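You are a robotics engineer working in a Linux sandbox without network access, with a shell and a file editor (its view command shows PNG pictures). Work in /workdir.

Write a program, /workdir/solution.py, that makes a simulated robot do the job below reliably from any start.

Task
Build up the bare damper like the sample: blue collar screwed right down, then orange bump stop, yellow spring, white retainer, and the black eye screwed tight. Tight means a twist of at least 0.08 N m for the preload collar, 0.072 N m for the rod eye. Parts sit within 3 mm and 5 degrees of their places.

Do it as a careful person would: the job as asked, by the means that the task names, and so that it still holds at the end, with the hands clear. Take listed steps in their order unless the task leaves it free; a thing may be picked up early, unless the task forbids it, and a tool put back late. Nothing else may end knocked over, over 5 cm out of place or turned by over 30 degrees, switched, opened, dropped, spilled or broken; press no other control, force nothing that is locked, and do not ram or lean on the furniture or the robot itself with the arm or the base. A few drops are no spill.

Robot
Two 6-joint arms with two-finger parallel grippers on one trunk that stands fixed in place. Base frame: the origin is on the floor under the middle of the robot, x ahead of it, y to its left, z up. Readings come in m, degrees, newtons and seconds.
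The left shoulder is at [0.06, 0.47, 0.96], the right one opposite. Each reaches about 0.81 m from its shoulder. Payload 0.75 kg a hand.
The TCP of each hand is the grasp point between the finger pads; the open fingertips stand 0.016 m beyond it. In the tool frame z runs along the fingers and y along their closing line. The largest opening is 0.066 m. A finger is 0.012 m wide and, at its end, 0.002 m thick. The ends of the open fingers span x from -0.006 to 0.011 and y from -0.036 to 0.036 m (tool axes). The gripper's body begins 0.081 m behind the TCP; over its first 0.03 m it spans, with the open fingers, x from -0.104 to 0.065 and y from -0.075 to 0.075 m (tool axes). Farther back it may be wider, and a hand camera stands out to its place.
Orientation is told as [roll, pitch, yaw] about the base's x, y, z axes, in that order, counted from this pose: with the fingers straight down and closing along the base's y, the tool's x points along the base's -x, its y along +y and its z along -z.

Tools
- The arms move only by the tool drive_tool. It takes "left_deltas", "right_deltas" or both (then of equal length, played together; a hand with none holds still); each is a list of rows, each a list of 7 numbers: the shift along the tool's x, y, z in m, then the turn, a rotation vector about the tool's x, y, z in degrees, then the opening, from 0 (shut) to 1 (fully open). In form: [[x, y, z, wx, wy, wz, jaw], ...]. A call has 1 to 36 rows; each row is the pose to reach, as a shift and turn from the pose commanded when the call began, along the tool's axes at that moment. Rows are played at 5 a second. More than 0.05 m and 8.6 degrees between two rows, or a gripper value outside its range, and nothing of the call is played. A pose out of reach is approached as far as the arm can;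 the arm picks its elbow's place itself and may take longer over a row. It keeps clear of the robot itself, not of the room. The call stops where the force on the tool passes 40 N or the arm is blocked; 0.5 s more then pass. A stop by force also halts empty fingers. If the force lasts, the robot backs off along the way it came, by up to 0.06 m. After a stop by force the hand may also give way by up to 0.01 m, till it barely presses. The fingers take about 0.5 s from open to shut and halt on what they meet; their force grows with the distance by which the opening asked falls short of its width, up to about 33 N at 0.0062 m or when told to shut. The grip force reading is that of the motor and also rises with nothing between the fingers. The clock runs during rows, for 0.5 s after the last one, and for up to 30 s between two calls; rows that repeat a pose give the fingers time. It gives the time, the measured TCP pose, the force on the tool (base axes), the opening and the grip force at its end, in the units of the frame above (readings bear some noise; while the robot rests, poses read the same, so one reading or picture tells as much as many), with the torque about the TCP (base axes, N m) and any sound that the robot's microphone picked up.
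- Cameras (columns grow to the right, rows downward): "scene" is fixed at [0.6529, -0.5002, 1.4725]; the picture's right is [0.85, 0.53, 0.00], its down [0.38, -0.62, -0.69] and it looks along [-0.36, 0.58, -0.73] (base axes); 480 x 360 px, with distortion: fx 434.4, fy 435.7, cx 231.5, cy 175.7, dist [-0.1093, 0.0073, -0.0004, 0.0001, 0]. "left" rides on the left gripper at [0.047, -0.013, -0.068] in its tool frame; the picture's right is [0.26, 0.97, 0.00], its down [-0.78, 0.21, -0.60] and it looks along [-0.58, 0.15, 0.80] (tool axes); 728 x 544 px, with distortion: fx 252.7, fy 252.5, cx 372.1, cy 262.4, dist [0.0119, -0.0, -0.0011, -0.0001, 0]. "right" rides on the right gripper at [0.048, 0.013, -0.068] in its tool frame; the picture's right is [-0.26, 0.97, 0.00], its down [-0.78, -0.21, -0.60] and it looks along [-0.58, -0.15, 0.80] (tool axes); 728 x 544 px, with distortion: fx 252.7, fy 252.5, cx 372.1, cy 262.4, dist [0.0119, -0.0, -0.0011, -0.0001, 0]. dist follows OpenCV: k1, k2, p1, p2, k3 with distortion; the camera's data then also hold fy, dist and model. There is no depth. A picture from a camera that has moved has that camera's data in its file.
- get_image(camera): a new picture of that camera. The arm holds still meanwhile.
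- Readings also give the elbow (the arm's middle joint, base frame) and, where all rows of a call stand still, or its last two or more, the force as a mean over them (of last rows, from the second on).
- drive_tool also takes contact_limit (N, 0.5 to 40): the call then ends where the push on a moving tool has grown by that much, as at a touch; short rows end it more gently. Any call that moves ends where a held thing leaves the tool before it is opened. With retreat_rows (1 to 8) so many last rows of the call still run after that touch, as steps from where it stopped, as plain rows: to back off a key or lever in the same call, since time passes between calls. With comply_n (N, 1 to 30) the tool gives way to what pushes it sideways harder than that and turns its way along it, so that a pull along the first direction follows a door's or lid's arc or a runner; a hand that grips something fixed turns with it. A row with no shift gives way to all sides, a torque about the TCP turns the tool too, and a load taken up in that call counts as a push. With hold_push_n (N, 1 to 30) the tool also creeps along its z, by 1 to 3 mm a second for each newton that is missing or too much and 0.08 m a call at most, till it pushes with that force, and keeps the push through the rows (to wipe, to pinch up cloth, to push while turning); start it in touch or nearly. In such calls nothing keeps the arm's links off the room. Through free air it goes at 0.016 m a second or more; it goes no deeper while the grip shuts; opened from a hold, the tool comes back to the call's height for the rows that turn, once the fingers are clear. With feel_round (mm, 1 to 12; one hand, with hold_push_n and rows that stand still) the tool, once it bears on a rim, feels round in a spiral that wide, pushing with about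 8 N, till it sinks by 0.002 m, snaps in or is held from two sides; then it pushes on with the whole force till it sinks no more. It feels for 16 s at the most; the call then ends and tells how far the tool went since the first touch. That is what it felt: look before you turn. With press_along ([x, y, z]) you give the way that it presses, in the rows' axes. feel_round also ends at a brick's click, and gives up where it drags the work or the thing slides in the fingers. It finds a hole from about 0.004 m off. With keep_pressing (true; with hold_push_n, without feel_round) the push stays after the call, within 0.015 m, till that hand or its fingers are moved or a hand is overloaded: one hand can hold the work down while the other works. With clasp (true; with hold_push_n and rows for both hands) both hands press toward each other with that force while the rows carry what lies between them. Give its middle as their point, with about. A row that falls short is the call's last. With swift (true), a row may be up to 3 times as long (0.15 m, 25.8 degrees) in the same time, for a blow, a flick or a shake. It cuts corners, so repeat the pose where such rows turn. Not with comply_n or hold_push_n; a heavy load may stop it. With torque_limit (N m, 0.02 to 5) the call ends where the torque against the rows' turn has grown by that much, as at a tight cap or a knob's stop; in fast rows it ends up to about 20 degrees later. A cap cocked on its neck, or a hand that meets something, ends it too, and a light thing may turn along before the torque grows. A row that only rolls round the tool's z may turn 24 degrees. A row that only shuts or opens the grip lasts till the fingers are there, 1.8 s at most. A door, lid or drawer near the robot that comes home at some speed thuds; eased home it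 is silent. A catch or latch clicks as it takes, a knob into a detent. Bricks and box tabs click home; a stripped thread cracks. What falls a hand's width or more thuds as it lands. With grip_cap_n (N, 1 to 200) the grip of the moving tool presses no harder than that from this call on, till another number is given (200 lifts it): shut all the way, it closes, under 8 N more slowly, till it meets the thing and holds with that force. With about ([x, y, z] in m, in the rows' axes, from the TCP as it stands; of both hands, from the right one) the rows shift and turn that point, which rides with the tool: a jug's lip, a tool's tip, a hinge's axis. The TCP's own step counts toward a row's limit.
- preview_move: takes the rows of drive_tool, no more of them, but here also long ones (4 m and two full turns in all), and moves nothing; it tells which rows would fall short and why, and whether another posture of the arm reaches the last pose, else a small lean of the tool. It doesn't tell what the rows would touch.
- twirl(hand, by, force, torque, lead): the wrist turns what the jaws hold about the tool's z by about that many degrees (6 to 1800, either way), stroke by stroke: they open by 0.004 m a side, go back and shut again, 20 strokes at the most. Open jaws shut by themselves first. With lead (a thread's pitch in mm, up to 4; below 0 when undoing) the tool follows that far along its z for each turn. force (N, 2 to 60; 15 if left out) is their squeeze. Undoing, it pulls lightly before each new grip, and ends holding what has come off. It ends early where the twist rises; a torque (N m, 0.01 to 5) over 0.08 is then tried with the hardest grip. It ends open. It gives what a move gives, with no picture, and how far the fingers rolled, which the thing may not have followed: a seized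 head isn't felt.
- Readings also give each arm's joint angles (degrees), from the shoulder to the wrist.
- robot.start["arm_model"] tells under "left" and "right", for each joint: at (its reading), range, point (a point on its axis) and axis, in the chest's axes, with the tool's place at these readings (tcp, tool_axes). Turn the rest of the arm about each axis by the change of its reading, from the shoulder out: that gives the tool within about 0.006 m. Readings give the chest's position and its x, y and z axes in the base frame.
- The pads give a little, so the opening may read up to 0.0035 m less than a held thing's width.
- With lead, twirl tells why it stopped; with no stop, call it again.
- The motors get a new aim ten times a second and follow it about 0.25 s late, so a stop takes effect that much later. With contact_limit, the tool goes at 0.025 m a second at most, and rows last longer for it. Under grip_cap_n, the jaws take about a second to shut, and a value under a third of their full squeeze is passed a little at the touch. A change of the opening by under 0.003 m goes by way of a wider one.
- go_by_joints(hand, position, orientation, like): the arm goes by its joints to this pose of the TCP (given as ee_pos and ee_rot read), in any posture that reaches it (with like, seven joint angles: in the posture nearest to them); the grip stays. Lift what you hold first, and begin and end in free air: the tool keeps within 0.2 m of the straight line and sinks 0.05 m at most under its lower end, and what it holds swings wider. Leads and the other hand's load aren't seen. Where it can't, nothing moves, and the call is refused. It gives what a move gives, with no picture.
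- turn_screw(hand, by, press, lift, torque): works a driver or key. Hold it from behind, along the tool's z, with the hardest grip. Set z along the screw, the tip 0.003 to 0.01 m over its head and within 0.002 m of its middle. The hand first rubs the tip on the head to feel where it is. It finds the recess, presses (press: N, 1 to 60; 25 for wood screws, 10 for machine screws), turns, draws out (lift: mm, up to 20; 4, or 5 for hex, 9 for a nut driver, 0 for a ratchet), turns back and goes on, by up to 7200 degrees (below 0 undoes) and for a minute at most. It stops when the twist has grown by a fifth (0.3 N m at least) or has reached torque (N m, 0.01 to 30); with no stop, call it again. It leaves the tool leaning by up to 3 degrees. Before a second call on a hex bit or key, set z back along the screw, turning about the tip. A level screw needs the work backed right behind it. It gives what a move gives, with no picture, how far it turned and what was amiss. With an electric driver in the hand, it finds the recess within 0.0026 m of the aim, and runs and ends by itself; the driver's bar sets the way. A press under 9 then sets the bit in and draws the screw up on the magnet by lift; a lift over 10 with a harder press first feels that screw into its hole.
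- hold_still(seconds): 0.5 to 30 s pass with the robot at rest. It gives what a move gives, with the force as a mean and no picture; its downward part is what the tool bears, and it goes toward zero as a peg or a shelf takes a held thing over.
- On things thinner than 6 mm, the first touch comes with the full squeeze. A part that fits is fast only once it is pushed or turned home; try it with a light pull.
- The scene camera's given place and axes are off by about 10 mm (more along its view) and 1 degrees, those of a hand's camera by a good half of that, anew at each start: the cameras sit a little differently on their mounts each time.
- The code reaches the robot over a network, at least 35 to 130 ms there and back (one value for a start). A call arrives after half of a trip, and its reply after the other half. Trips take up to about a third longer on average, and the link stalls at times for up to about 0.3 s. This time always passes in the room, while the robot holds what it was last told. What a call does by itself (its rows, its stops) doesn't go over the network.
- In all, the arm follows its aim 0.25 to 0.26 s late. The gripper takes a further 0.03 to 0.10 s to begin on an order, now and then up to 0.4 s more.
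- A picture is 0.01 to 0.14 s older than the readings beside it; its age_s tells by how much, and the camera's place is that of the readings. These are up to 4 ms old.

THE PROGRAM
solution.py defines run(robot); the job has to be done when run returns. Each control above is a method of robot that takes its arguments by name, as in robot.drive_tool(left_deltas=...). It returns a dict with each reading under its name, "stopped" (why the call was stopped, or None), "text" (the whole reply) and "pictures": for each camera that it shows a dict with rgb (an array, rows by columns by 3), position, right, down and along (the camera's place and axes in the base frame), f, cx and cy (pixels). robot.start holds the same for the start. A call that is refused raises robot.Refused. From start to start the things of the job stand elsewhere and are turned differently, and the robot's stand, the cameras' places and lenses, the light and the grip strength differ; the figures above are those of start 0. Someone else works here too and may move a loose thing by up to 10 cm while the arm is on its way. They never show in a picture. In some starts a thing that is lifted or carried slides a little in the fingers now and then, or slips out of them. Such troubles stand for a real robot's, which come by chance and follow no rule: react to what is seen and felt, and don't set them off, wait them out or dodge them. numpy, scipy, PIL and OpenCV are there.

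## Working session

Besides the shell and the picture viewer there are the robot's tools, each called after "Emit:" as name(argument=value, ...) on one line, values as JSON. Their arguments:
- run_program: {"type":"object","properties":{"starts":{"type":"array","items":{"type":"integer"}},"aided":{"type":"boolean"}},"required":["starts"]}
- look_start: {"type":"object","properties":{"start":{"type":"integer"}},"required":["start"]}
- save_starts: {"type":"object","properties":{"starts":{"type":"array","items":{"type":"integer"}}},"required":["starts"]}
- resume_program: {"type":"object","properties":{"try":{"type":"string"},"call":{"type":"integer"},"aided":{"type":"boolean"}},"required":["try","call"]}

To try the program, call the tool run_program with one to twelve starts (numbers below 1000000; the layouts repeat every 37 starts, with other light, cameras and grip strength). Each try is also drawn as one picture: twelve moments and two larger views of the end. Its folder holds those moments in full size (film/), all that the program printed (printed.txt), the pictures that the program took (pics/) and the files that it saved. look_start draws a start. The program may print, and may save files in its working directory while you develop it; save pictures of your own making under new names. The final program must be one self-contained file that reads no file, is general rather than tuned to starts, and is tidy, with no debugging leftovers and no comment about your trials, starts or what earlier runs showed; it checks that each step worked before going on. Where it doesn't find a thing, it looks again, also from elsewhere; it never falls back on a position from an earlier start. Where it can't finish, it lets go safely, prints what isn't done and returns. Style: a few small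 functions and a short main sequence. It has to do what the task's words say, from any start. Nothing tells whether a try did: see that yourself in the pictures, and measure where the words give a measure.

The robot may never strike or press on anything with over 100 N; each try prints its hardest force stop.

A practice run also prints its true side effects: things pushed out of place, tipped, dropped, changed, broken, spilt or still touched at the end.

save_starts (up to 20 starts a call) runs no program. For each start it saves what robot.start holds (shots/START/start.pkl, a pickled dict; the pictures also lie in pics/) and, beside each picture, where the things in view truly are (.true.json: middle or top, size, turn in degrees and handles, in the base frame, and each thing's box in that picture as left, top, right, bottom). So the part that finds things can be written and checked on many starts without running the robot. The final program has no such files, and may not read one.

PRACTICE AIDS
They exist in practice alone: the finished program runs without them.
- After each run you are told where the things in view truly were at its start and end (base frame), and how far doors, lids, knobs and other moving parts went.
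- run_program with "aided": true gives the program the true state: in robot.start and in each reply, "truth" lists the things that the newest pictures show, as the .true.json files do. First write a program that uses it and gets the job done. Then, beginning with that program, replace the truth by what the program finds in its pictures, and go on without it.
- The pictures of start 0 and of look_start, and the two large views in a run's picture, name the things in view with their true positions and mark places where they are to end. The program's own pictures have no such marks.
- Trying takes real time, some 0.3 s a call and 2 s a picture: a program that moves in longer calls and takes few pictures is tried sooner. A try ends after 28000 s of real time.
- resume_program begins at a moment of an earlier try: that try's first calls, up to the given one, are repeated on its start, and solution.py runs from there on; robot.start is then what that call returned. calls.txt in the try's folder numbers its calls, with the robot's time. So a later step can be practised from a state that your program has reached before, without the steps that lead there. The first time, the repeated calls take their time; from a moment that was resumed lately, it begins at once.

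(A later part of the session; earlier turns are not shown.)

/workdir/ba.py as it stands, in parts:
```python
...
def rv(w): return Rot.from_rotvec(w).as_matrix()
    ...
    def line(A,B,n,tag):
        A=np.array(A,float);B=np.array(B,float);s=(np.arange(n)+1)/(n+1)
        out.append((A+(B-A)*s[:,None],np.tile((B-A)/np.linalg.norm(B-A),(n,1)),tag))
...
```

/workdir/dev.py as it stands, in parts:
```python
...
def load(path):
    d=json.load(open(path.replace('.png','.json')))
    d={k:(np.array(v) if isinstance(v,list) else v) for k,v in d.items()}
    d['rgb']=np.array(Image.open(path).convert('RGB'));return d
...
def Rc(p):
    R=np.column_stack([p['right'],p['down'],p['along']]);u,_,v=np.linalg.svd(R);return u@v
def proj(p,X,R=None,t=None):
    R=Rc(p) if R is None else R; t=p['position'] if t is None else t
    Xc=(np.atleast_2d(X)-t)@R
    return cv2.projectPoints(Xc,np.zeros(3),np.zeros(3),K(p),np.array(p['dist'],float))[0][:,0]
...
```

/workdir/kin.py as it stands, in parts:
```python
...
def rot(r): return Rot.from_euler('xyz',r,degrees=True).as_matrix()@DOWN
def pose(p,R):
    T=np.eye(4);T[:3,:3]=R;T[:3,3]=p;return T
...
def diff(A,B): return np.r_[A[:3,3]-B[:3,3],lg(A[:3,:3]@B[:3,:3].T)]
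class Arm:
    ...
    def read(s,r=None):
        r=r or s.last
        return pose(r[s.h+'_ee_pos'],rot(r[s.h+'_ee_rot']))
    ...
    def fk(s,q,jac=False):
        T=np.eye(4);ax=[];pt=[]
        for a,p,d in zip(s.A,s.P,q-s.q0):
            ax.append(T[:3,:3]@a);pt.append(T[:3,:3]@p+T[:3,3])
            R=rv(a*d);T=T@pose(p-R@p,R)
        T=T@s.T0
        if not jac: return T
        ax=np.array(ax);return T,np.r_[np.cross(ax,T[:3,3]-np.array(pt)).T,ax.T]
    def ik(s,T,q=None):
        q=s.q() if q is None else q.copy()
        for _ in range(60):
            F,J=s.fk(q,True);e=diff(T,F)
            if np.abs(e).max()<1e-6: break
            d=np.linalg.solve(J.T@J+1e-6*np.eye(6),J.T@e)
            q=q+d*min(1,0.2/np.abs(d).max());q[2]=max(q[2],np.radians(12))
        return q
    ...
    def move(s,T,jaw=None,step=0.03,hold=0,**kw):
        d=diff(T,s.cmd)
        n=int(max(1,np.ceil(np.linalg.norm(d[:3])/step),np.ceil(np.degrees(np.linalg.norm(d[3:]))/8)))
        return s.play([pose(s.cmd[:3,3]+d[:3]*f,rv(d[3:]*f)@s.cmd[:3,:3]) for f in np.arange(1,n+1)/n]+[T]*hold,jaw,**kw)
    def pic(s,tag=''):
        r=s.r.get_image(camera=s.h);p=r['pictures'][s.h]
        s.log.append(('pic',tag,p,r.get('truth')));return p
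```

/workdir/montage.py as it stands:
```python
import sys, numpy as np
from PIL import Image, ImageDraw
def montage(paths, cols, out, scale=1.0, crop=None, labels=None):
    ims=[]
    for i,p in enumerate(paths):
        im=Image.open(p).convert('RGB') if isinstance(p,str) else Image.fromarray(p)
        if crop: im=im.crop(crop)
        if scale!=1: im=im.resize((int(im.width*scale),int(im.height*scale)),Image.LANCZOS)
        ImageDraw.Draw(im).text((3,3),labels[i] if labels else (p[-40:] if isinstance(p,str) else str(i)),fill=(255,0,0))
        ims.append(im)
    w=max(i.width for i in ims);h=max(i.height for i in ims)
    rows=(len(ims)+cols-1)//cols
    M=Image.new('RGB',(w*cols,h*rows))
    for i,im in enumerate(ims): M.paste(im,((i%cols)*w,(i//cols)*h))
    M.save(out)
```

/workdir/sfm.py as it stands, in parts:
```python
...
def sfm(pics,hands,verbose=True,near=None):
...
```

View /workdir/view/m1.png

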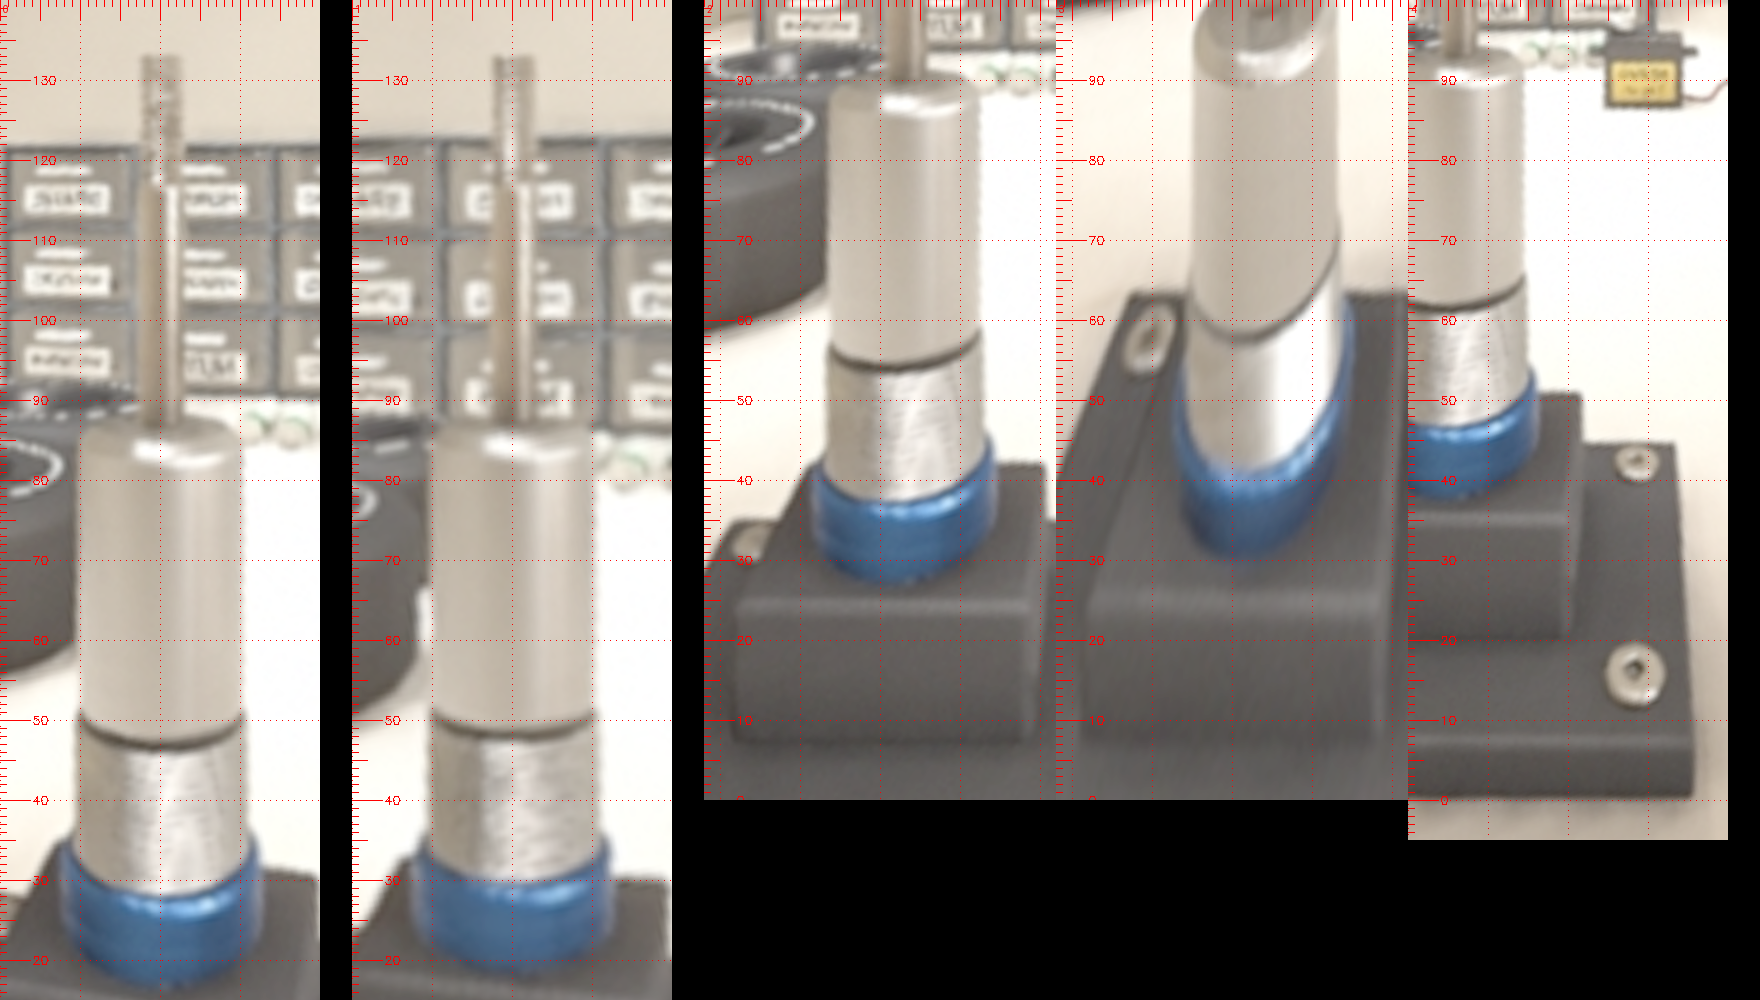

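```bash
cd /workdir; cat > /tmp/d.py <<'E'
import sys;sys.path.insert(0,'/workdir')
from ba import *
from kin import *
np.set_printoptions(precision=2)
for run in ['006_start0','006_start37']:
    V,R,t,X,c=pickle.load(open(f'runs/{run}/sfm.pkl','rb'));x,P=pickle.load(open(f'runs/{run}/stand.pkl','rb'))
    start=pickle.load(open(f'runs/{run}/log.pkl','rb'))[0]
    Rs=rv(x[:3]);W=rv([0,0,np.pi/4]);R=W@Rs.T@R;t=(t-x[3:6])@Rs/1.035@W.T+[.477,-.004,.7495]
    for h in ['right','left']:
        A=Arm(None,h,start);idx=[i for i in range(len(V)) if V[i][1]==h and c[i]>70]
        Q=[A.ik(A.read(V[i][2][2]),A.q(V[i][2][2])) for i in idx]
        C=np.linalg.inv(A.read(V[idx[0]][2][2]))@pose(V[idx[0]][0]['position'],Rc(V[idx[0]][0]))
        Tt=[pose(t[i],R[i]) for i in idx]
        dq=np.array([A.ik(T@np.linalg.inv(C),q)-q for T,q in zip(Tt,Q)])
        print(run,h,'raw dq mean',np.degrees(dq.mean(0)),'sd',np.degrees(dq.std(0)))
        def grav(q):
            F,J=A.fk(q,True);com=F[:3,3]-F[:3,2]*.11
            Jv=J[:3]+np.cross(J[3:].T,com-F[:3,3]).T
            return -Jv[2]
        G=np.array([grav(q) for q in Q])
        sg=np.array([np.sign(b-a) for a,b in zip([Q[0]*0]+Q[:-1],Q)])
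        def model(y,mode):
            o=[]
            Cc=C@pose(y[6:9]*.001,rv(np.radians(y[9:12])))
            for q,T,g,s in zip(Q,Tt,G,sg):
                d=y[:6].copy()
                if 'g' in mode: d=d+y[14:20]*g*10
                if 's' in mode: d=d+y[20:26]*s
                if 'l' in mode: d=d+y[26:32]*(q-np.mean(Q,0))
                if 't' in mode: d=d+y[32:38]*np.tanh(g/.005)
                F=A.fk(q+np.radians(d))@Cc;F[:2,3]+=y[12:14]*.001
                e=diff(F,T);o.append(np.r_[e[:3]*1000,np.degrees(e[3:])*3])
            return np.r_[np.concatenate(o),y*.05]
        for mode in ['','g','s','l','t','gs','gt','gslt']:
            r=least_squares(model,np.zeros(38),args=(mode,),max_nfev=8);e=r.fun[:-38].reshape(-1,6)/[1,1,1,3,3,3]
            y=r.x
            print(f'  {mode:4s} rms',e.std(0),'off',y[:6],'cam',y[6:12],'w',y[12:14],*[(k,y[a:a+6]) for k,a in zip('gslt',[14,20,26,32]) if k in mode and len(mode)<3])
E
time python3 /tmp/d.py
```

```text
006_start0 right raw dq mean [ 1.52  1.44 -1.9  -2.44  1.18  3.43] sd [0.28 1.79 2.68 1.21 1.6  1.37]
       rms [0.36 0.3  0.69 0.12 0.11 0.09] off [ 0.54  0.15  0.28 -2.12 -0.07  4.36] cam [ 7.27 -1.06 -0.48  0.11  1.18 -1.55] w [0.12 1.88]
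  g    rms [0.37 0.31 0.65 0.11 0.1  0.09] off [ 0.56 -0.28  1.53 -2.12 -0.05  4.35] cam [ 7.22 -1.53 -0.18  0.1   1.17 -1.52] w [0.45 2.17] ('g', array([-0.  ,  0.06, -0.38, -0.02,  0.09, -0.21]))
  s    rms [0.33 0.29 0.68 0.12 0.1  0.08] off [ 0.52  0.15  0.29 -2.11 -0.11  4.36] cam [ 7.28 -1.04 -0.53  0.14  1.18 -1.57] w [-0.03  1.95] ('s', array([0.01, 0.02, 0.04, 0.04, 0.03, 0.03]))
  l    rms [0.32 0.3  0.59 0.11 0.09 0.09] off [ 0.56  0.05  0.22 -2.11  0.08  4.35] cam [ 7.24 -1.93  0.46  0.12  1.16 -1.55] w [0.3  1.91] ('l', array([ 0.09,  0.61,  0.37,  0.04,  0.12, -0.01]))
  t    rms [0.36 0.3  0.69 0.11 0.1  0.09] off [ 0.54  0.08  0.14 -2.09  0.01  4.37] cam [ 7.27 -1.01 -0.56  0.11  1.16 -1.56] w [0.12 1.82] ('t', array([ 0.  ,  0.08,  0.14, -0.02, -0.11, -2.64]))
  gs   rms [0.34 0.29 0.64 0.12 0.1  0.08] off [ 0.54 -0.18  1.49 -2.12 -0.08  4.35] cam [ 7.26 -1.39 -0.34  0.13  1.17 -1.54] w [0.26 2.06] ('g', array([-0.  ,  0.05, -0.38, -0.01,  0.13, -0.21])) ('s', array([0.  , 0.01, 0.04, 0.03, 0.03, 0.03]))
  gt   rms [0.36 0.31 0.65 0.11 0.1  0.09] off [ 0.56 -0.14  0.74 -2.12  0.    4.35] cam [ 7.23 -1.52 -0.16  0.1   1.16 -1.52] w [0.47 2.16] ('g', array([ 0.  ,  0.06, -0.36,  0.12,  0.18, -0.06])) ('t', array([-0.  , -0.14,  0.74, -0.02, -0.09, -1.41]))
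  gslt rms [0.27 0.28 0.42 0.09 0.09 0.09] off [ 0.53  1.64 -1.29 -2.11  0.24  4.37] cam [ 7.31 -1.22 -0.2   0.15  1.17 -1.6 ] w [-0.02  1.84]
006_start0 left raw dq mean [ 1.7   0.25  0.43 -4.65 -0.    0.55] sd [0.13 0.55 0.93 0.19 0.57 0.29]
       rms [0.22 0.23 0.74 0.04 0.07 0.06] off [ 1.49 -0.1   0.52 -4.22  0.08  0.63] cam [-1.27 -4.39 -1.12  0.07  0.11  0.57] w [ 2.78 -2.27]
  g    rms [0.21 0.2  0.66 0.04 0.07 0.06] off [ 1.45  1.05 -0.78 -4.23  0.2   0.59] cam [-1.21 -3.95 -1.2   0.02  0.1   0.55] w [ 2.24 -2.23] ('g', array([ 0.  , -0.19,  0.38,  0.26, -0.44,  0.1 ]))
  s    rms [0.18 0.24 0.7  0.05 0.07 0.04] off [ 1.46 -0.03  0.47 -4.22  0.05  0.59] cam [-1.21 -4.02 -1.24  0.09  0.13  0.57] w [ 2.35 -2.18] ('s', array([ 0.01, -0.01,  0.03,  0.02,  0.04,  0.06]))
  l    rms [0.21 0.23 0.61 0.05 0.07 0.05] off [ 1.45  0.22  0.17 -4.23  0.11  0.6 ] cam [-1.24 -3.25 -1.59  0.07  0.1   0.57] w [ 1.69 -1.51] ('l', array([ 0.03,  0.05,  0.44, -0.01,  0.46,  0.07]))
  t    rms [0.22 0.23 0.73 0.05 0.07 0.06] off [ 1.5  -0.07  0.28 -4.22  0.18  0.63] cam [-1.26 -4.42 -0.97  0.03  0.12  0.57] w [ 2.96 -2.27] ('t', array([ 0.  , -0.07,  0.28,  0.04, -0.07,  1.37]))
  gs   rms [0.19 0.2  0.65 0.04 0.07 0.04] off [ 1.44  0.97 -0.71 -4.23  0.16  0.58] cam [-1.19 -3.7  -1.24  0.05  0.11  0.55] w [ 1.99 -2.14] ('g', array([ 0.  , -0.17,  0.36,  0.25, -0.49,  0.14])) ('s', array([0.01, 0.  , 0.02, 0.03, 0.02, 0.06]))
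  gt   rms [0.21 0.2  0.66 0.04 0.07 0.06] off [ 1.45  0.53 -0.39 -4.23  0.22  0.59] cam [-1.19 -3.94 -1.2   0.02  0.1   0.56] w [ 2.2  -2.27] ('g', array([-0.  , -0.19,  0.38,  0.29, -0.43,  0.1 ])) ('t', array([ 0.  ,  0.53, -0.39, -0.01, -0.02,  1.89]))
  gslt rms [0.17 0.24 0.58 0.05 0.06 0.04] off [ 1.42  0.33 -0.24 -4.2  -0.09  0.56] cam [-1.19 -3.42 -1.14  0.1   0.1   0.57] w [ 1.24 -1.58]
006_start37 right raw dq mean [ 0.59  2.15 -1.91 -1.8  -0.02  2.53] sd [0.35 0.29 0.6  1.41 0.42 1.45]
       rms [0.3  0.41 0.49 0.1  0.08 0.09] off [ 0.67  0.16  0.33 -1.99 -0.14  2.44] cam [ 2.12 -1.82  9.92 -0.15 -0.51  0.28] w [1.37 0.32]
  g    rms [0.3  0.4  0.46 0.09 0.08 0.08] off [ 0.69  0.63 -0.28 -2.01 -0.15  2.49] cam [ 2.22 -1.45  9.88 -0.16 -0.47  0.26] w [ 1.13 -0.2 ] ('g', array([-0.  , -0.07,  0.16,  0.19,  0.18,  0.06]))
  s    rms [0.27 0.38 0.49 0.09 0.07 0.06] off [ 0.7   0.17  0.31 -2.   -0.08  2.44] cam [ 2.11 -1.83  9.89 -0.2  -0.5   0.3 ] w [1.65 0.2 ] ('s', array([-0.02, -0.01, -0.03, -0.07, -0.02, -0.08]))
  l    rms [0.25 0.3  0.46 0.09 0.07 0.09] off [ 0.68  0.45  0.05 -2.   -0.24  2.38] cam [ 2.   -1.52  8.09 -0.08 -0.54  0.33] w [1.44 0.06] ('l', array([-0.9 , -0.3 , -0.2 , -0.12, -0.16, -0.17]))
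  t    rms [0.31 0.41 0.48 0.1  0.08 0.09] off [ 0.68  0.07  0.17 -2.   -0.19  2.44] cam [ 2.14 -1.86  9.97 -0.15 -0.5   0.28] w [1.41 0.31] ('t', array([-0.  ,  0.07,  0.17,  0.01,  0.07,  1.68]))
  gs   rms [0.27 0.36 0.46 0.08 0.08 0.06] off [ 0.71  0.63 -0.34 -2.01 -0.1   2.49] cam [ 2.2  -1.48  9.85 -0.21 -0.47  0.28] w [ 1.42 -0.27] ('g', array([ 0.  , -0.07,  0.17,  0.16,  0.16,  0.09])) ('s', array([-0.02, -0.01, -0.03, -0.07, -0.02, -0.08]))
  gt   rms [0.29 0.4  0.46 0.1  0.08 0.08] off [ 0.69  0.32 -0.14 -2.01 -0.15  2.49] cam [ 2.22 -1.46  9.88 -0.16 -0.48  0.26] w [ 1.14 -0.21] ('g', array([-0.  , -0.07,  0.16,  0.29,  0.19,  0.04])) ('t', array([-0.  ,  0.32, -0.14, -0.02, -0.01,  0.64]))
  gslt rms [0.25 0.29 0.44 0.08 0.07 0.06] off [ 0.7   0.6  -0.38 -2.02 -0.15  2.42] cam [ 2.05 -1.4   8.25 -0.15 -0.52  0.33] w [ 1.67 -0.03]
006_start37 left raw dq mean [ 1.71  0.28 -2.38 -4.04  2.54  0.45] sd [0.19 0.93 1.78 0.12 0.83 0.38]
       rms [0.31 0.32 0.33 0.07 0.08 0.09] off [ 1.5   0.16  0.32 -4.21 -0.05  1.02] cam [ -1.79   8.1  -10.5    0.04  -0.44   0.35] w [ 1.98 -1.31]
  g    rms [0.29 0.3  0.31 0.07 0.08 0.09] off [ 1.47  0.55 -0.55 -4.22 -0.01  0.99] cam [ -1.74   7.99 -10.25   0.    -0.45   0.32] w [ 1.67 -1.49] ('g', array([-0.  , -0.07,  0.26,  0.18,  0.25, -0.1 ]))
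  s    rms [0.28 0.33 0.32 0.06 0.07 0.09] off [ 1.48  0.19  0.25 -4.2   0.02  0.99] cam [ -1.75   7.87 -10.62   0.01  -0.44   0.34] w [ 1.95 -1.55] ('s', array([-0.02, -0.01, -0.01, -0.03, -0.02, -0.06]))
  l    rms [0.27 0.26 0.3  0.06 0.08 0.09] off [ 1.49  0.41  0.02 -4.22  0.03  0.98] cam [ -1.71   8.2  -11.67  -0.01  -0.44   0.3 ] w [ 1.93 -1.33] ('l', array([-0.65, -0.24, -0.06, -0.34, -0.14, -0.15]))
  t    rms [0.31 0.32 0.33 0.06 0.08 0.09] off [ 1.49  0.07  0.16 -4.22 -0.19  1.02] cam [ -1.79   7.96 -10.36   0.02  -0.45   0.34] w [ 1.97 -1.39] ('t', array([-0.  ,  0.07,  0.16,  0.01,  0.2 , -1.46]))
  gs   rms [0.25 0.31 0.29 0.07 0.07 0.08] off [ 1.46  0.53 -0.53 -4.22  0.02  0.97] cam [ -1.71   7.67 -10.33  -0.02  -0.46   0.31] w [ 1.75 -1.78] ('g', array([ 0.  , -0.07,  0.24,  0.17,  0.32, -0.11])) ('s', array([-0.02, -0.01, -0.02, -0.03, -0.01, -0.07]))
  gt   rms [0.29 0.3  0.31 0.07 0.08 0.09] off [ 1.47  0.28 -0.28 -4.22 -0.02  0.99] cam [ -1.73   7.99 -10.25   0.    -0.46   0.32] w [ 1.63 -1.51] ('g', array([ 0.  , -0.07,  0.26,  0.22,  0.23, -0.1 ])) ('t', array([ 0.  ,  0.28, -0.28, -0.01,  0.01, -1.8 ]))
  gslt rms [0.25 0.24 0.28 0.06 0.07 0.08] off [ 1.44  1.18 -0.97 -4.19  0.06  0.92] cam [ -1.66   7.67 -11.18  -0.03  -0.46   0.3 ] w [ 1.75 -2.07]
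real	0m50.364s
user	0m51.296s
sys	0m0.315s
```

```bash
cd /workdir
python3 - <<'E'
from dev import *
from kin import *
from montage import *
start,log=pickle.load(open('runs/005_start0/log.pkl','rb'))
A=Arm(None,'right',start)
mv=[l for l in log if l[0]=='move'][2:]
n=len(mv)//6
np.set_printoptions(precision=2)
E=[];TQ=[]
for l in mv:
    qc=A.ik(l[1],A.q(l[2]));qm=A.ik(A.read(l[2]),A.q(l[2]));J=A.fk(qm,True)[1]
    E.append(np.degrees(qc-qm));TQ.append(J.T@np.r_[l[2]['right_ft_force'],l[2]['right_moment']])
E=np.array(E);TQ=np.array(TQ)
for j in range(6):
    k=np.polyfit(E[:,j],TQ[:,j],1);print(j,'Nm/deg',k,np.std(np.polyval(k,E[:,j])-TQ[:,j]))
start,a,b=pickle.load(open('runs/006_start0/log.pkl','rb'))
ims=[l[2]['rgb'] for l in a if l[0]=='pic' and l[1]=='jaw']
print([l[2]['right_grip_width'] for l in a[-12:] if l[0]=='move'])
montage([(255*(i/255)**.6).astype(np.uint8) for i in [ims[0],ims[2],ims[3],ims[4]]],2,'view/m1.png',scale=1.2)
E
```

```text
0 Nm/deg [-0.8   0.01] 0.32166034597935705
1 Nm/deg [-0.89 -0.3 ] 0.9570218745099502
2 Nm/deg [-2.34 -0.5 ] 1.6903544798274788
3 Nm/deg [-0.17 -0.04] 0.09768135363998133
4 Nm/deg [-2.04  0.05] 0.8976172639283445
5 Nm/deg [-0.02 -0.  ] 0.02763421070101229
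[0.0659, 0.0499, 0.0329, 0.0162, 0.0002, 0.0659]
```

View /workdir/view/m1.png

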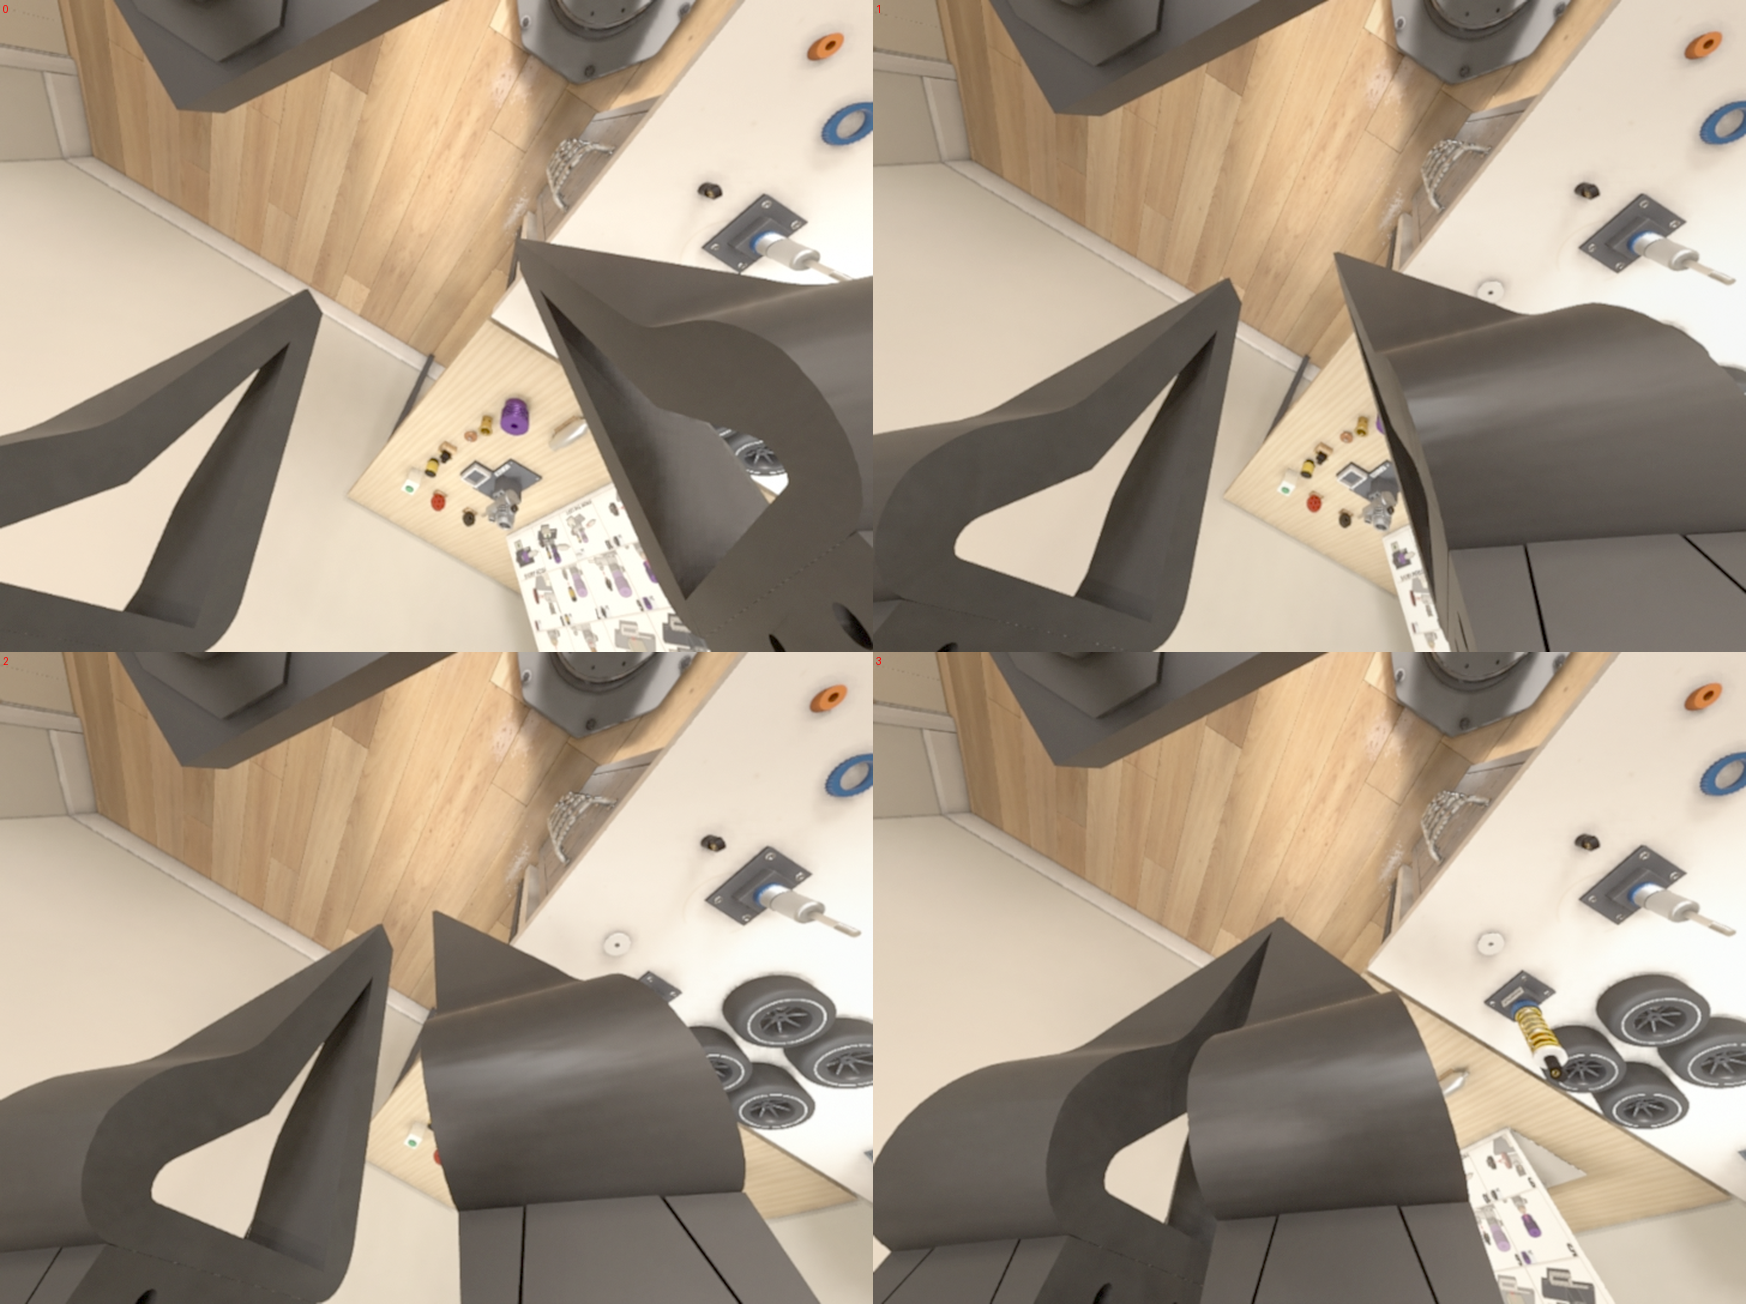

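```bash
cd /workdir; cat > solution.py <<'E'
import sys, pickle
sys.path.insert(0,'/workdir')
from kin import *
def run(robot):
    L=Arm(robot,'left');A=Arm(robot,'right')
    L.move(pose([0.3,0.3,1.05],rot([0,0,0])))
    L.move(pose([0.33,0.17,1.03],rot([0,-55,-90])))
    for yaw,j in [(90,1),(0,1),(0,.3),(45,.3),(-90+180+90,.3)]:
        A.move(pose([0.33,-0.08,0.95],rot([0,0,yaw])),jaw=j,hold=2);L.pic();L.log.append(('other',A.last))
    L.move(pose([0.3,0.3,1.05],rot([0,0,0])))
    A.move(pose([0.38,-0.08,0.96],rot([0,0,45])),jaw=1)
    T0=pose([0.425,-0.06,0.91],rot([0,-15,45]))
    A.move(T0)
    q0=A.ik(T0);A.log.clear()
    for j in range(6):
        q=q0.copy();q[j]-=np.radians(2);A.move(A.fk(q))
        for a in np.arange(0,25):
            q=q0.copy();q[j]+=np.radians(.5+a*(.04 if j<3 else .06));A.move(A.fk(q))
    pickle.dump((robot.start,A.log,L.log),open('log.pkl','wb'))
E
```

```text
(no output)
```

Emit:
run_program(starts=[0])

```text
start 0: the program ran to its end; ended at 155 s after 171 calls; force stops 0; side effects: none; picture: runs/007_start0/film.png
truly, at the start (base frame, m): bump stop middle [0.316, 0.022, 0.756], turned -69.0 degrees; coil spring middle [0.354, 0.153, 0.787], turned -109.0 degrees; spring retainer middle [0.524, -0.143, 0.754], turned -100.0 degrees; preload collar middle [0.384, 0.054, 0.754], turned -77.0 degrees; rod eye middle [0.415, -0.05, 0.765], turned 19.0 degrees; wheel nut middle [0.442, 0.216, 0.78], turned -75.0 degrees; wheel nut middle [0.41, 0.247, 0.78], turned -25.0 degrees; hub carrier middle [0.445, 0.216, 0.766], turned -75.0 degrees; hub carrier middle [0.411, 0.25, 0.766], turned -25.0 degrees; model shock absorber middle [0.482, 0.178, 0.757], turned -45.0 degrees; model shock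 absorber middle [0.507, 0.153, 0.757], turned -45.0 degrees; shock absorber rod middle [0.5, 0.196, 0.757], slid to -0.0 (shut 0.0, open 0.011); tester switch middle [0.516, 0.247, 0.78], slid to 0.0 (shut 0.0, open 0.01); shock absorber rod middle [0.525, 0.171, 0.757], slid to -0.0 (shut 0.0, open 0.011); tester knob middle [0.541, 0.265, 0.782], turned to 45.0 degrees (shut 0.0, open 135.0); drive shaft middle [0.402, 0.345, 0.753], turned -49.0 degrees
truly, at the end (base frame, m): bump stop middle [0.316, 0.022, 0.756], turned -69.0 degrees; coil spring middle [0.354, 0.153, 0.787], turned -109.0 degrees; spring retainer middle [0.524, -0.143, 0.754], turned -100.0 degrees; preload collar middle [0.384, 0.054, 0.754], turned -77.0 degrees; rod eye middle [0.415, -0.05, 0.765], turned 19.0 degrees; narrow model wheel middle [0.643, 0.028, 0.771], turned 5.0 degrees; model shock absorber middle [0.507, 0.153, 0.757], turned -45.0 degrees; model shock absorber middle [0.482, 0.178, 0.757], turned -45.0 degrees; shock absorber rod middle [0.525, 0.171, 0.757], slid to -0.0 (shut 0.0, open 0.011); shock absorber rod middle [0.5, 0.196, 0.757], slid to -0.0 (shut 0.0, open 0.011); hub carrier middle [0.445, 0.216, 0.766], turned -75.0 degrees; drive shaft middle [0.402, 0.345, 0.753], turned -49.0 degrees; hub carrier middle [0.411, 0.25, 0.766], turned -25.0 degrees; wide model wheel middle [0.721, -0.042, 0.776], turned -45.0 degrees; drive shaft middle [0.417, 0.361, 0.753], turned -39.0 degrees; tester switch middle [0.516, 0.247, 0.78], slid to 0.0 (shut 0.0, open 0.01)
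truly, parts that move: shock absorber rod slides from 0 (shut) to 11 (open) mm: -0 at the start, -0 to -0 on the way, -0 at the end; tester switch slides from 0 (shut) to 10 (open) mm: 0 at the start, 0 to 0 on the way, 0 at the end; tester knob turns from 0 (shut) to 135 (open) degrees: 45 at the start, 45 to 45 on the way, 45 at the end
```

```bash
cd /workdir; python3 - <<'E'
from dev import *
from kin import *
from montage import *
import itertools
start,log,ll=pickle.load(open('runs/007_start0/log.pkl','rb'))
A=Arm(None,'right',start);L=Arm(None,'left',start)
np.set_printoptions(precision=2)
for j in range(6):
    o=[]
    for l in log[j*26+1:(j+1)*26]:
        qc=A.ik(l[1],A.q(l[2]));qm=A.ik(A.read(l[2]),A.q(l[2]));o.append(np.degrees([qc[j],qm[j]]))
    o=np.array(o);print(j,o[:,1]-o[0,0])
ims=[]
pics=[l[2] for l in ll if l[0]=='pic'];oth=[l[1] for l in ll if l[0]=='other']
for p,r in list(zip(pics,oth))[:4]:
    TR=A.fk(A.q(r)+np.radians([.54,.15,.28,-2.1,0,2.5]))
    C=np.linalg.inv(L.read(r))@pose(p['position'],Rc(p))
    TL=L.fk(L.q(r)+np.radians([1.49,-.1,.52,-4.22,.08,.63]))@C@pose([-.00127,-.0044,-.0011],rv(np.radians([.07,.11,.57])))
    im=(255*(p['rgb']/255)**.55).astype(np.uint8);im=cv2.resize(im,None,fx=3,fy=3,interpolation=cv2.INTER_CUBIC)
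    B=np.array(list(itertools.product([-.104,.065],[-.075,.075],[-.111,-.081]))+[[0,0,0],[0.048,0.013,-0.068]])
    uv=((proj(p,B@TR[:3,:3].T+TR[:3,3],TL[:3,:3],TL[:3,3])+.5)*3).astype(int)
    for a in range(8):
        for b in (1,2,4): cv2.line(im,tuple(uv[a]),tuple(uv[a^b]),(255,0,0),1)
    for u in uv[8:]: cv2.circle(im,tuple(u),4,(0,255,0),-1)
    c=uv[8];ims.append(im[max(0,c[1]-100):c[1]+620,c[0]-420:c[0]+420][::-1,::-1])
montage(ims,2,'view/m1.png')
E
```

```text
0 [-0.14 -0.12 -0.1  -0.    0.09  0.13  0.14  0.24  0.26  0.29  0.29  0.3   0.34  0.34  0.3   0.34  0.43  0.52  0.54  0.64  0.65  0.71  0.69  0.69  0.7 ]
1 [-0.32 -0.21 -0.23 -0.24 -0.18 -0.08 -0.04  0.06  0.15  0.21  0.22  0.22  0.21  0.28  0.27  0.27  0.48  0.56  0.56  0.58  0.59  0.68  0.71  0.73  0.75]
2 [-1.24 -0.86 -0.81 -0.77 -0.72 -0.65 -0.66 -0.67 -0.64 -0.68 -0.65 -0.61 -0.55 -0.53 -0.5  -0.47 -0.42 -0.48 -0.41 -0.38 -0.25 -0.32 -0.26 -0.23 -0.18]
3 [0.01 0.22 0.22 0.21 0.21 0.2  0.56 0.56 0.56 0.56 0.54 0.54 1.07 1.06 1.06 1.06 1.05 1.05 1.06 1.06 1.58 1.57 1.57 1.57 1.57]
4 [0.34 0.33 0.32 0.29 0.28 0.65 0.64 0.64 0.63 0.58 0.56 0.64 0.6  0.6  1.24 1.27 1.31 1.17 1.3  1.3  1.3  1.28 1.25 1.28 1.27]
5 [-0.44 -0.31 -0.32 -0.32 -0.31  0.07  0.07  0.08  0.08  0.07  0.06  0.46  0.47  0.48  0.48  0.48  0.48  0.87  0.88  0.88  0.88  0.89  0.89  1.28  1.28]
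```

View /workdir/view/m1.png

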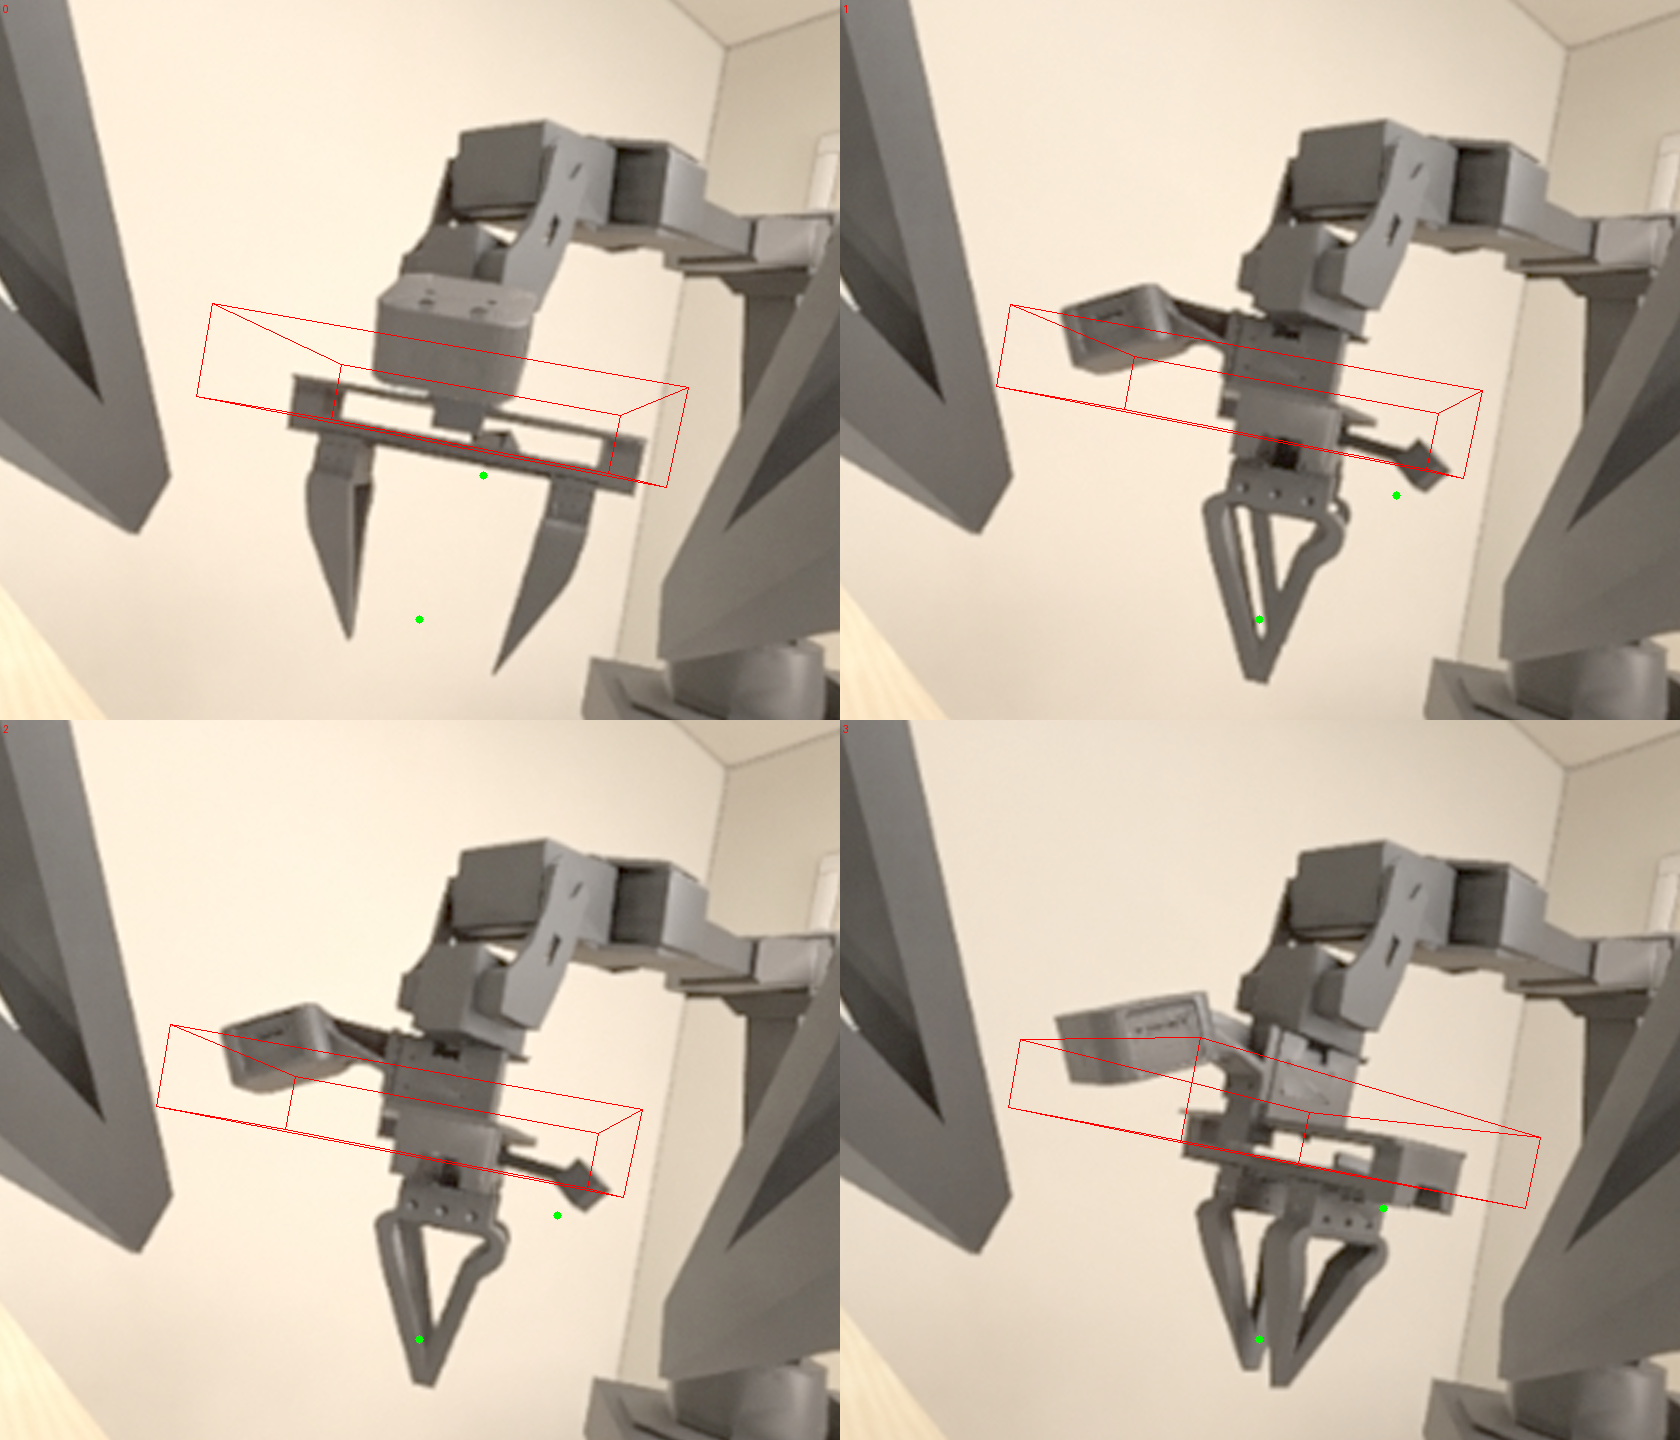

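```bash
cd /workdir
cat > /tmp/f.py <<'E'
import sys;sys.path.insert(0,'/workdir')
from ba import *
from kin import *
from montage import *
np.set_printoptions(precision=2)
cams={('006_start0','right'):[7.27,-1.06,-0.48,0.11,1.18,-1.55],('006_start0','left'):[-1.27,-4.39,-1.12,0.07,0.11,0.57],('006_start37','right'):[2.12,-1.82,9.92,-0.15,-0.51,0.28],('006_start37','left'):[-1.79,8.1,-10.5,0.04,-0.44,0.35]}
D=[]
for k,((run,h),y) in enumerate(cams.items()):
    start,a,b=pickle.load(open(f'runs/{run}/log.pkl','rb'));log=a if h=='right' else b
    A=Arm(None,h,start);y=np.array(y)
    for i,l in enumerate(log):
        if l[0]=='pic' and (l[1]=='jaw' or i<22):
            r=log[i-1][2];p=l[2]
            C=np.linalg.inv(A.read(r))@pose(p['position'],Rc(p))@pose(y[:3]*.001,rv(np.radians(y[3:])))
            if r[h+'_grip_width']>.03: D.append((k,p,C,r[h+'_grip_width']))
def lines(g,w):
    x1,y1,sx1,sy1,x3,sx3,y2=g;X=[];T=[]
    for s in(-1,1):
        for A,d,ts in [((x1,w/2+y1,16),(sx1,sy1,-1),np.linspace(2,30,12)),((-x3,w/2,16),(-sx3,0,-1),np.linspace(2,30,12)),((0,w/2+y2,16),(1,0,0),np.linspace(-4,4,5))]:
            X.append((np.array(A)+ts[:,None]*d)*[1,s,1]);T.append(np.tile(np.array(d)*[1,s,1],(len(ts),1)))
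    return np.vstack(X)/1000,np.vstack(T)
def cam(C,y): return pose(y[:3]*.001,rv(np.radians(y[3:])))@C
def meas(p,C,X,T,rng):
    uv=proj(p,X,C[:3,:3],C[:3,3]);tn=proj(p,X+T*1e-4,C[:3,:3],C[:3,3])-uv;tn/=np.linalg.norm(tn,axis=1)[:,None];n=np.c_[tn[:,1],-tn[:,0]]
    s=np.arange(-rng-1,rng+1.01,.25);Q=uv[:,None]+n[:,None]*s[:,None]
    I=map_coordinates(((p['rgb']/255.)**2.2).mean(2),[Q[...,1],Q[...,0]],order=1);G=np.abs(gaussian_filter1d(I,2.5,axis=1,order=1))
    k=G[:,1:-1].argmax(1)+1;i=np.arange(len(k));a,b,c=G[i,k-1],G[i,k],G[i,k+1];off=s[k]+np.clip(.125*(a-c)/np.minimum(a-2*b+c,-1e-9),-.3,.3)
    return uv+n*off[:,None],n,np.minimum(b/.03,1)
g=np.array([6,1,.33,.33,6,.3,.5]);Y=np.zeros((4,6))
for k in range(4):
    best=[]
    for a in np.arange(-7,7,.5):
        sc=0
        for kk,p,C,w in [d for d in D if d[0]==k][:2]:
            X,T=lines(g,w*1000);Cc=cam(C,np.r_[0,0,0,0,0,a]);m,n,wt=meas(p,Cc,X,T,4);sc+=wt.sum()
        best.append((sc,a))
    Y[k,5]=max(best)[1]
print(Y[:,5])
for rng in [10,6,3,2,1.5]:
    M=[meas(p,cam(C,Y[k]),*lines(g,w*1000),rng) for k,p,C,w in D]
    def res(z):
        Y=z[7:].reshape(4,6);o=[]
        for (k,p,C,w),(m,n,wt) in zip(D,M):
            Cc=cam(C,Y[k]);o.append(((proj(p,lines(z[:7],w*1000)[0],Cc[:3,:3],Cc[:3,3])-m)*n).sum(1)*wt)
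        return np.r_[np.concatenate(o),(Y*[1,1,.5,3,3,.01]).ravel()]
    r=least_squares(res,np.r_[g,Y.ravel()],loss='soft_l1',f_scale=.3);g=r.x[:7];Y=r.x[7:].reshape(4,6)
    print(g.round(3).tolist(),np.median(np.abs(r.fun)))
print(Y)
ims=[]
for k in range(4):
    kk,p,C,w=[d for d in D if d[0]==k][3];Cc=cam(C,Y[k]);uv=proj(p,lines(g,w*1000)[0],Cc[:3,:3],Cc[:3,3]);print(Cc[:3,3]*1000)
    im=cv2.resize((255*(p['rgb']/255)**.6).astype(np.uint8),None,fx=2,fy=2,interpolation=cv2.INTER_CUBIC)
    for u in uv: cv2.circle(im,tuple(((u+.5)*2).astype(int)),2,(255,0,0),-1)
    ims.append(im[320:760,300:1200])
montage(ims,2,'view/m1.png')
E
python3 /tmp/f.py
```

```text
[ 2.  -3.5  0.  -1. ]
[9.329, 4.344, 0.255, 0.224, 2.419, 0.279, -1.191] 0.9731548408168258
[7.947, 3.364, 0.239, 0.281, 2.131, 0.233, -0.309] 0.8478844656927396
[7.877, 3.014, 0.232, 0.322, 2.515, 0.184, -0.416] 0.5947493839671827
[7.923, 2.607, 0.229, 0.339, 2.56, 0.168, -0.378] 0.5355718305894817
[7.894, 2.56, 0.232, 0.328, 2.474, 0.167, -0.338] 0.45228182574405085
[[ 0.09 -1.14  0.13 -3.01  0.01 -0.46]
 [-1.3   1.17 -0.31  2.08  0.44  1.06]
 [ 0.39 -0.66  0.02 -2.48  0.12 -1.91]
 [-0.03  0.36  0.29  1.68 -0.58 -0.02]]
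[ 46.57  15.5  -67.82]
[ 50.54 -10.48 -67.55]
[ 42.36   9.05 -58.26]
[ 48.41 -11.23 -80.6 ]
```

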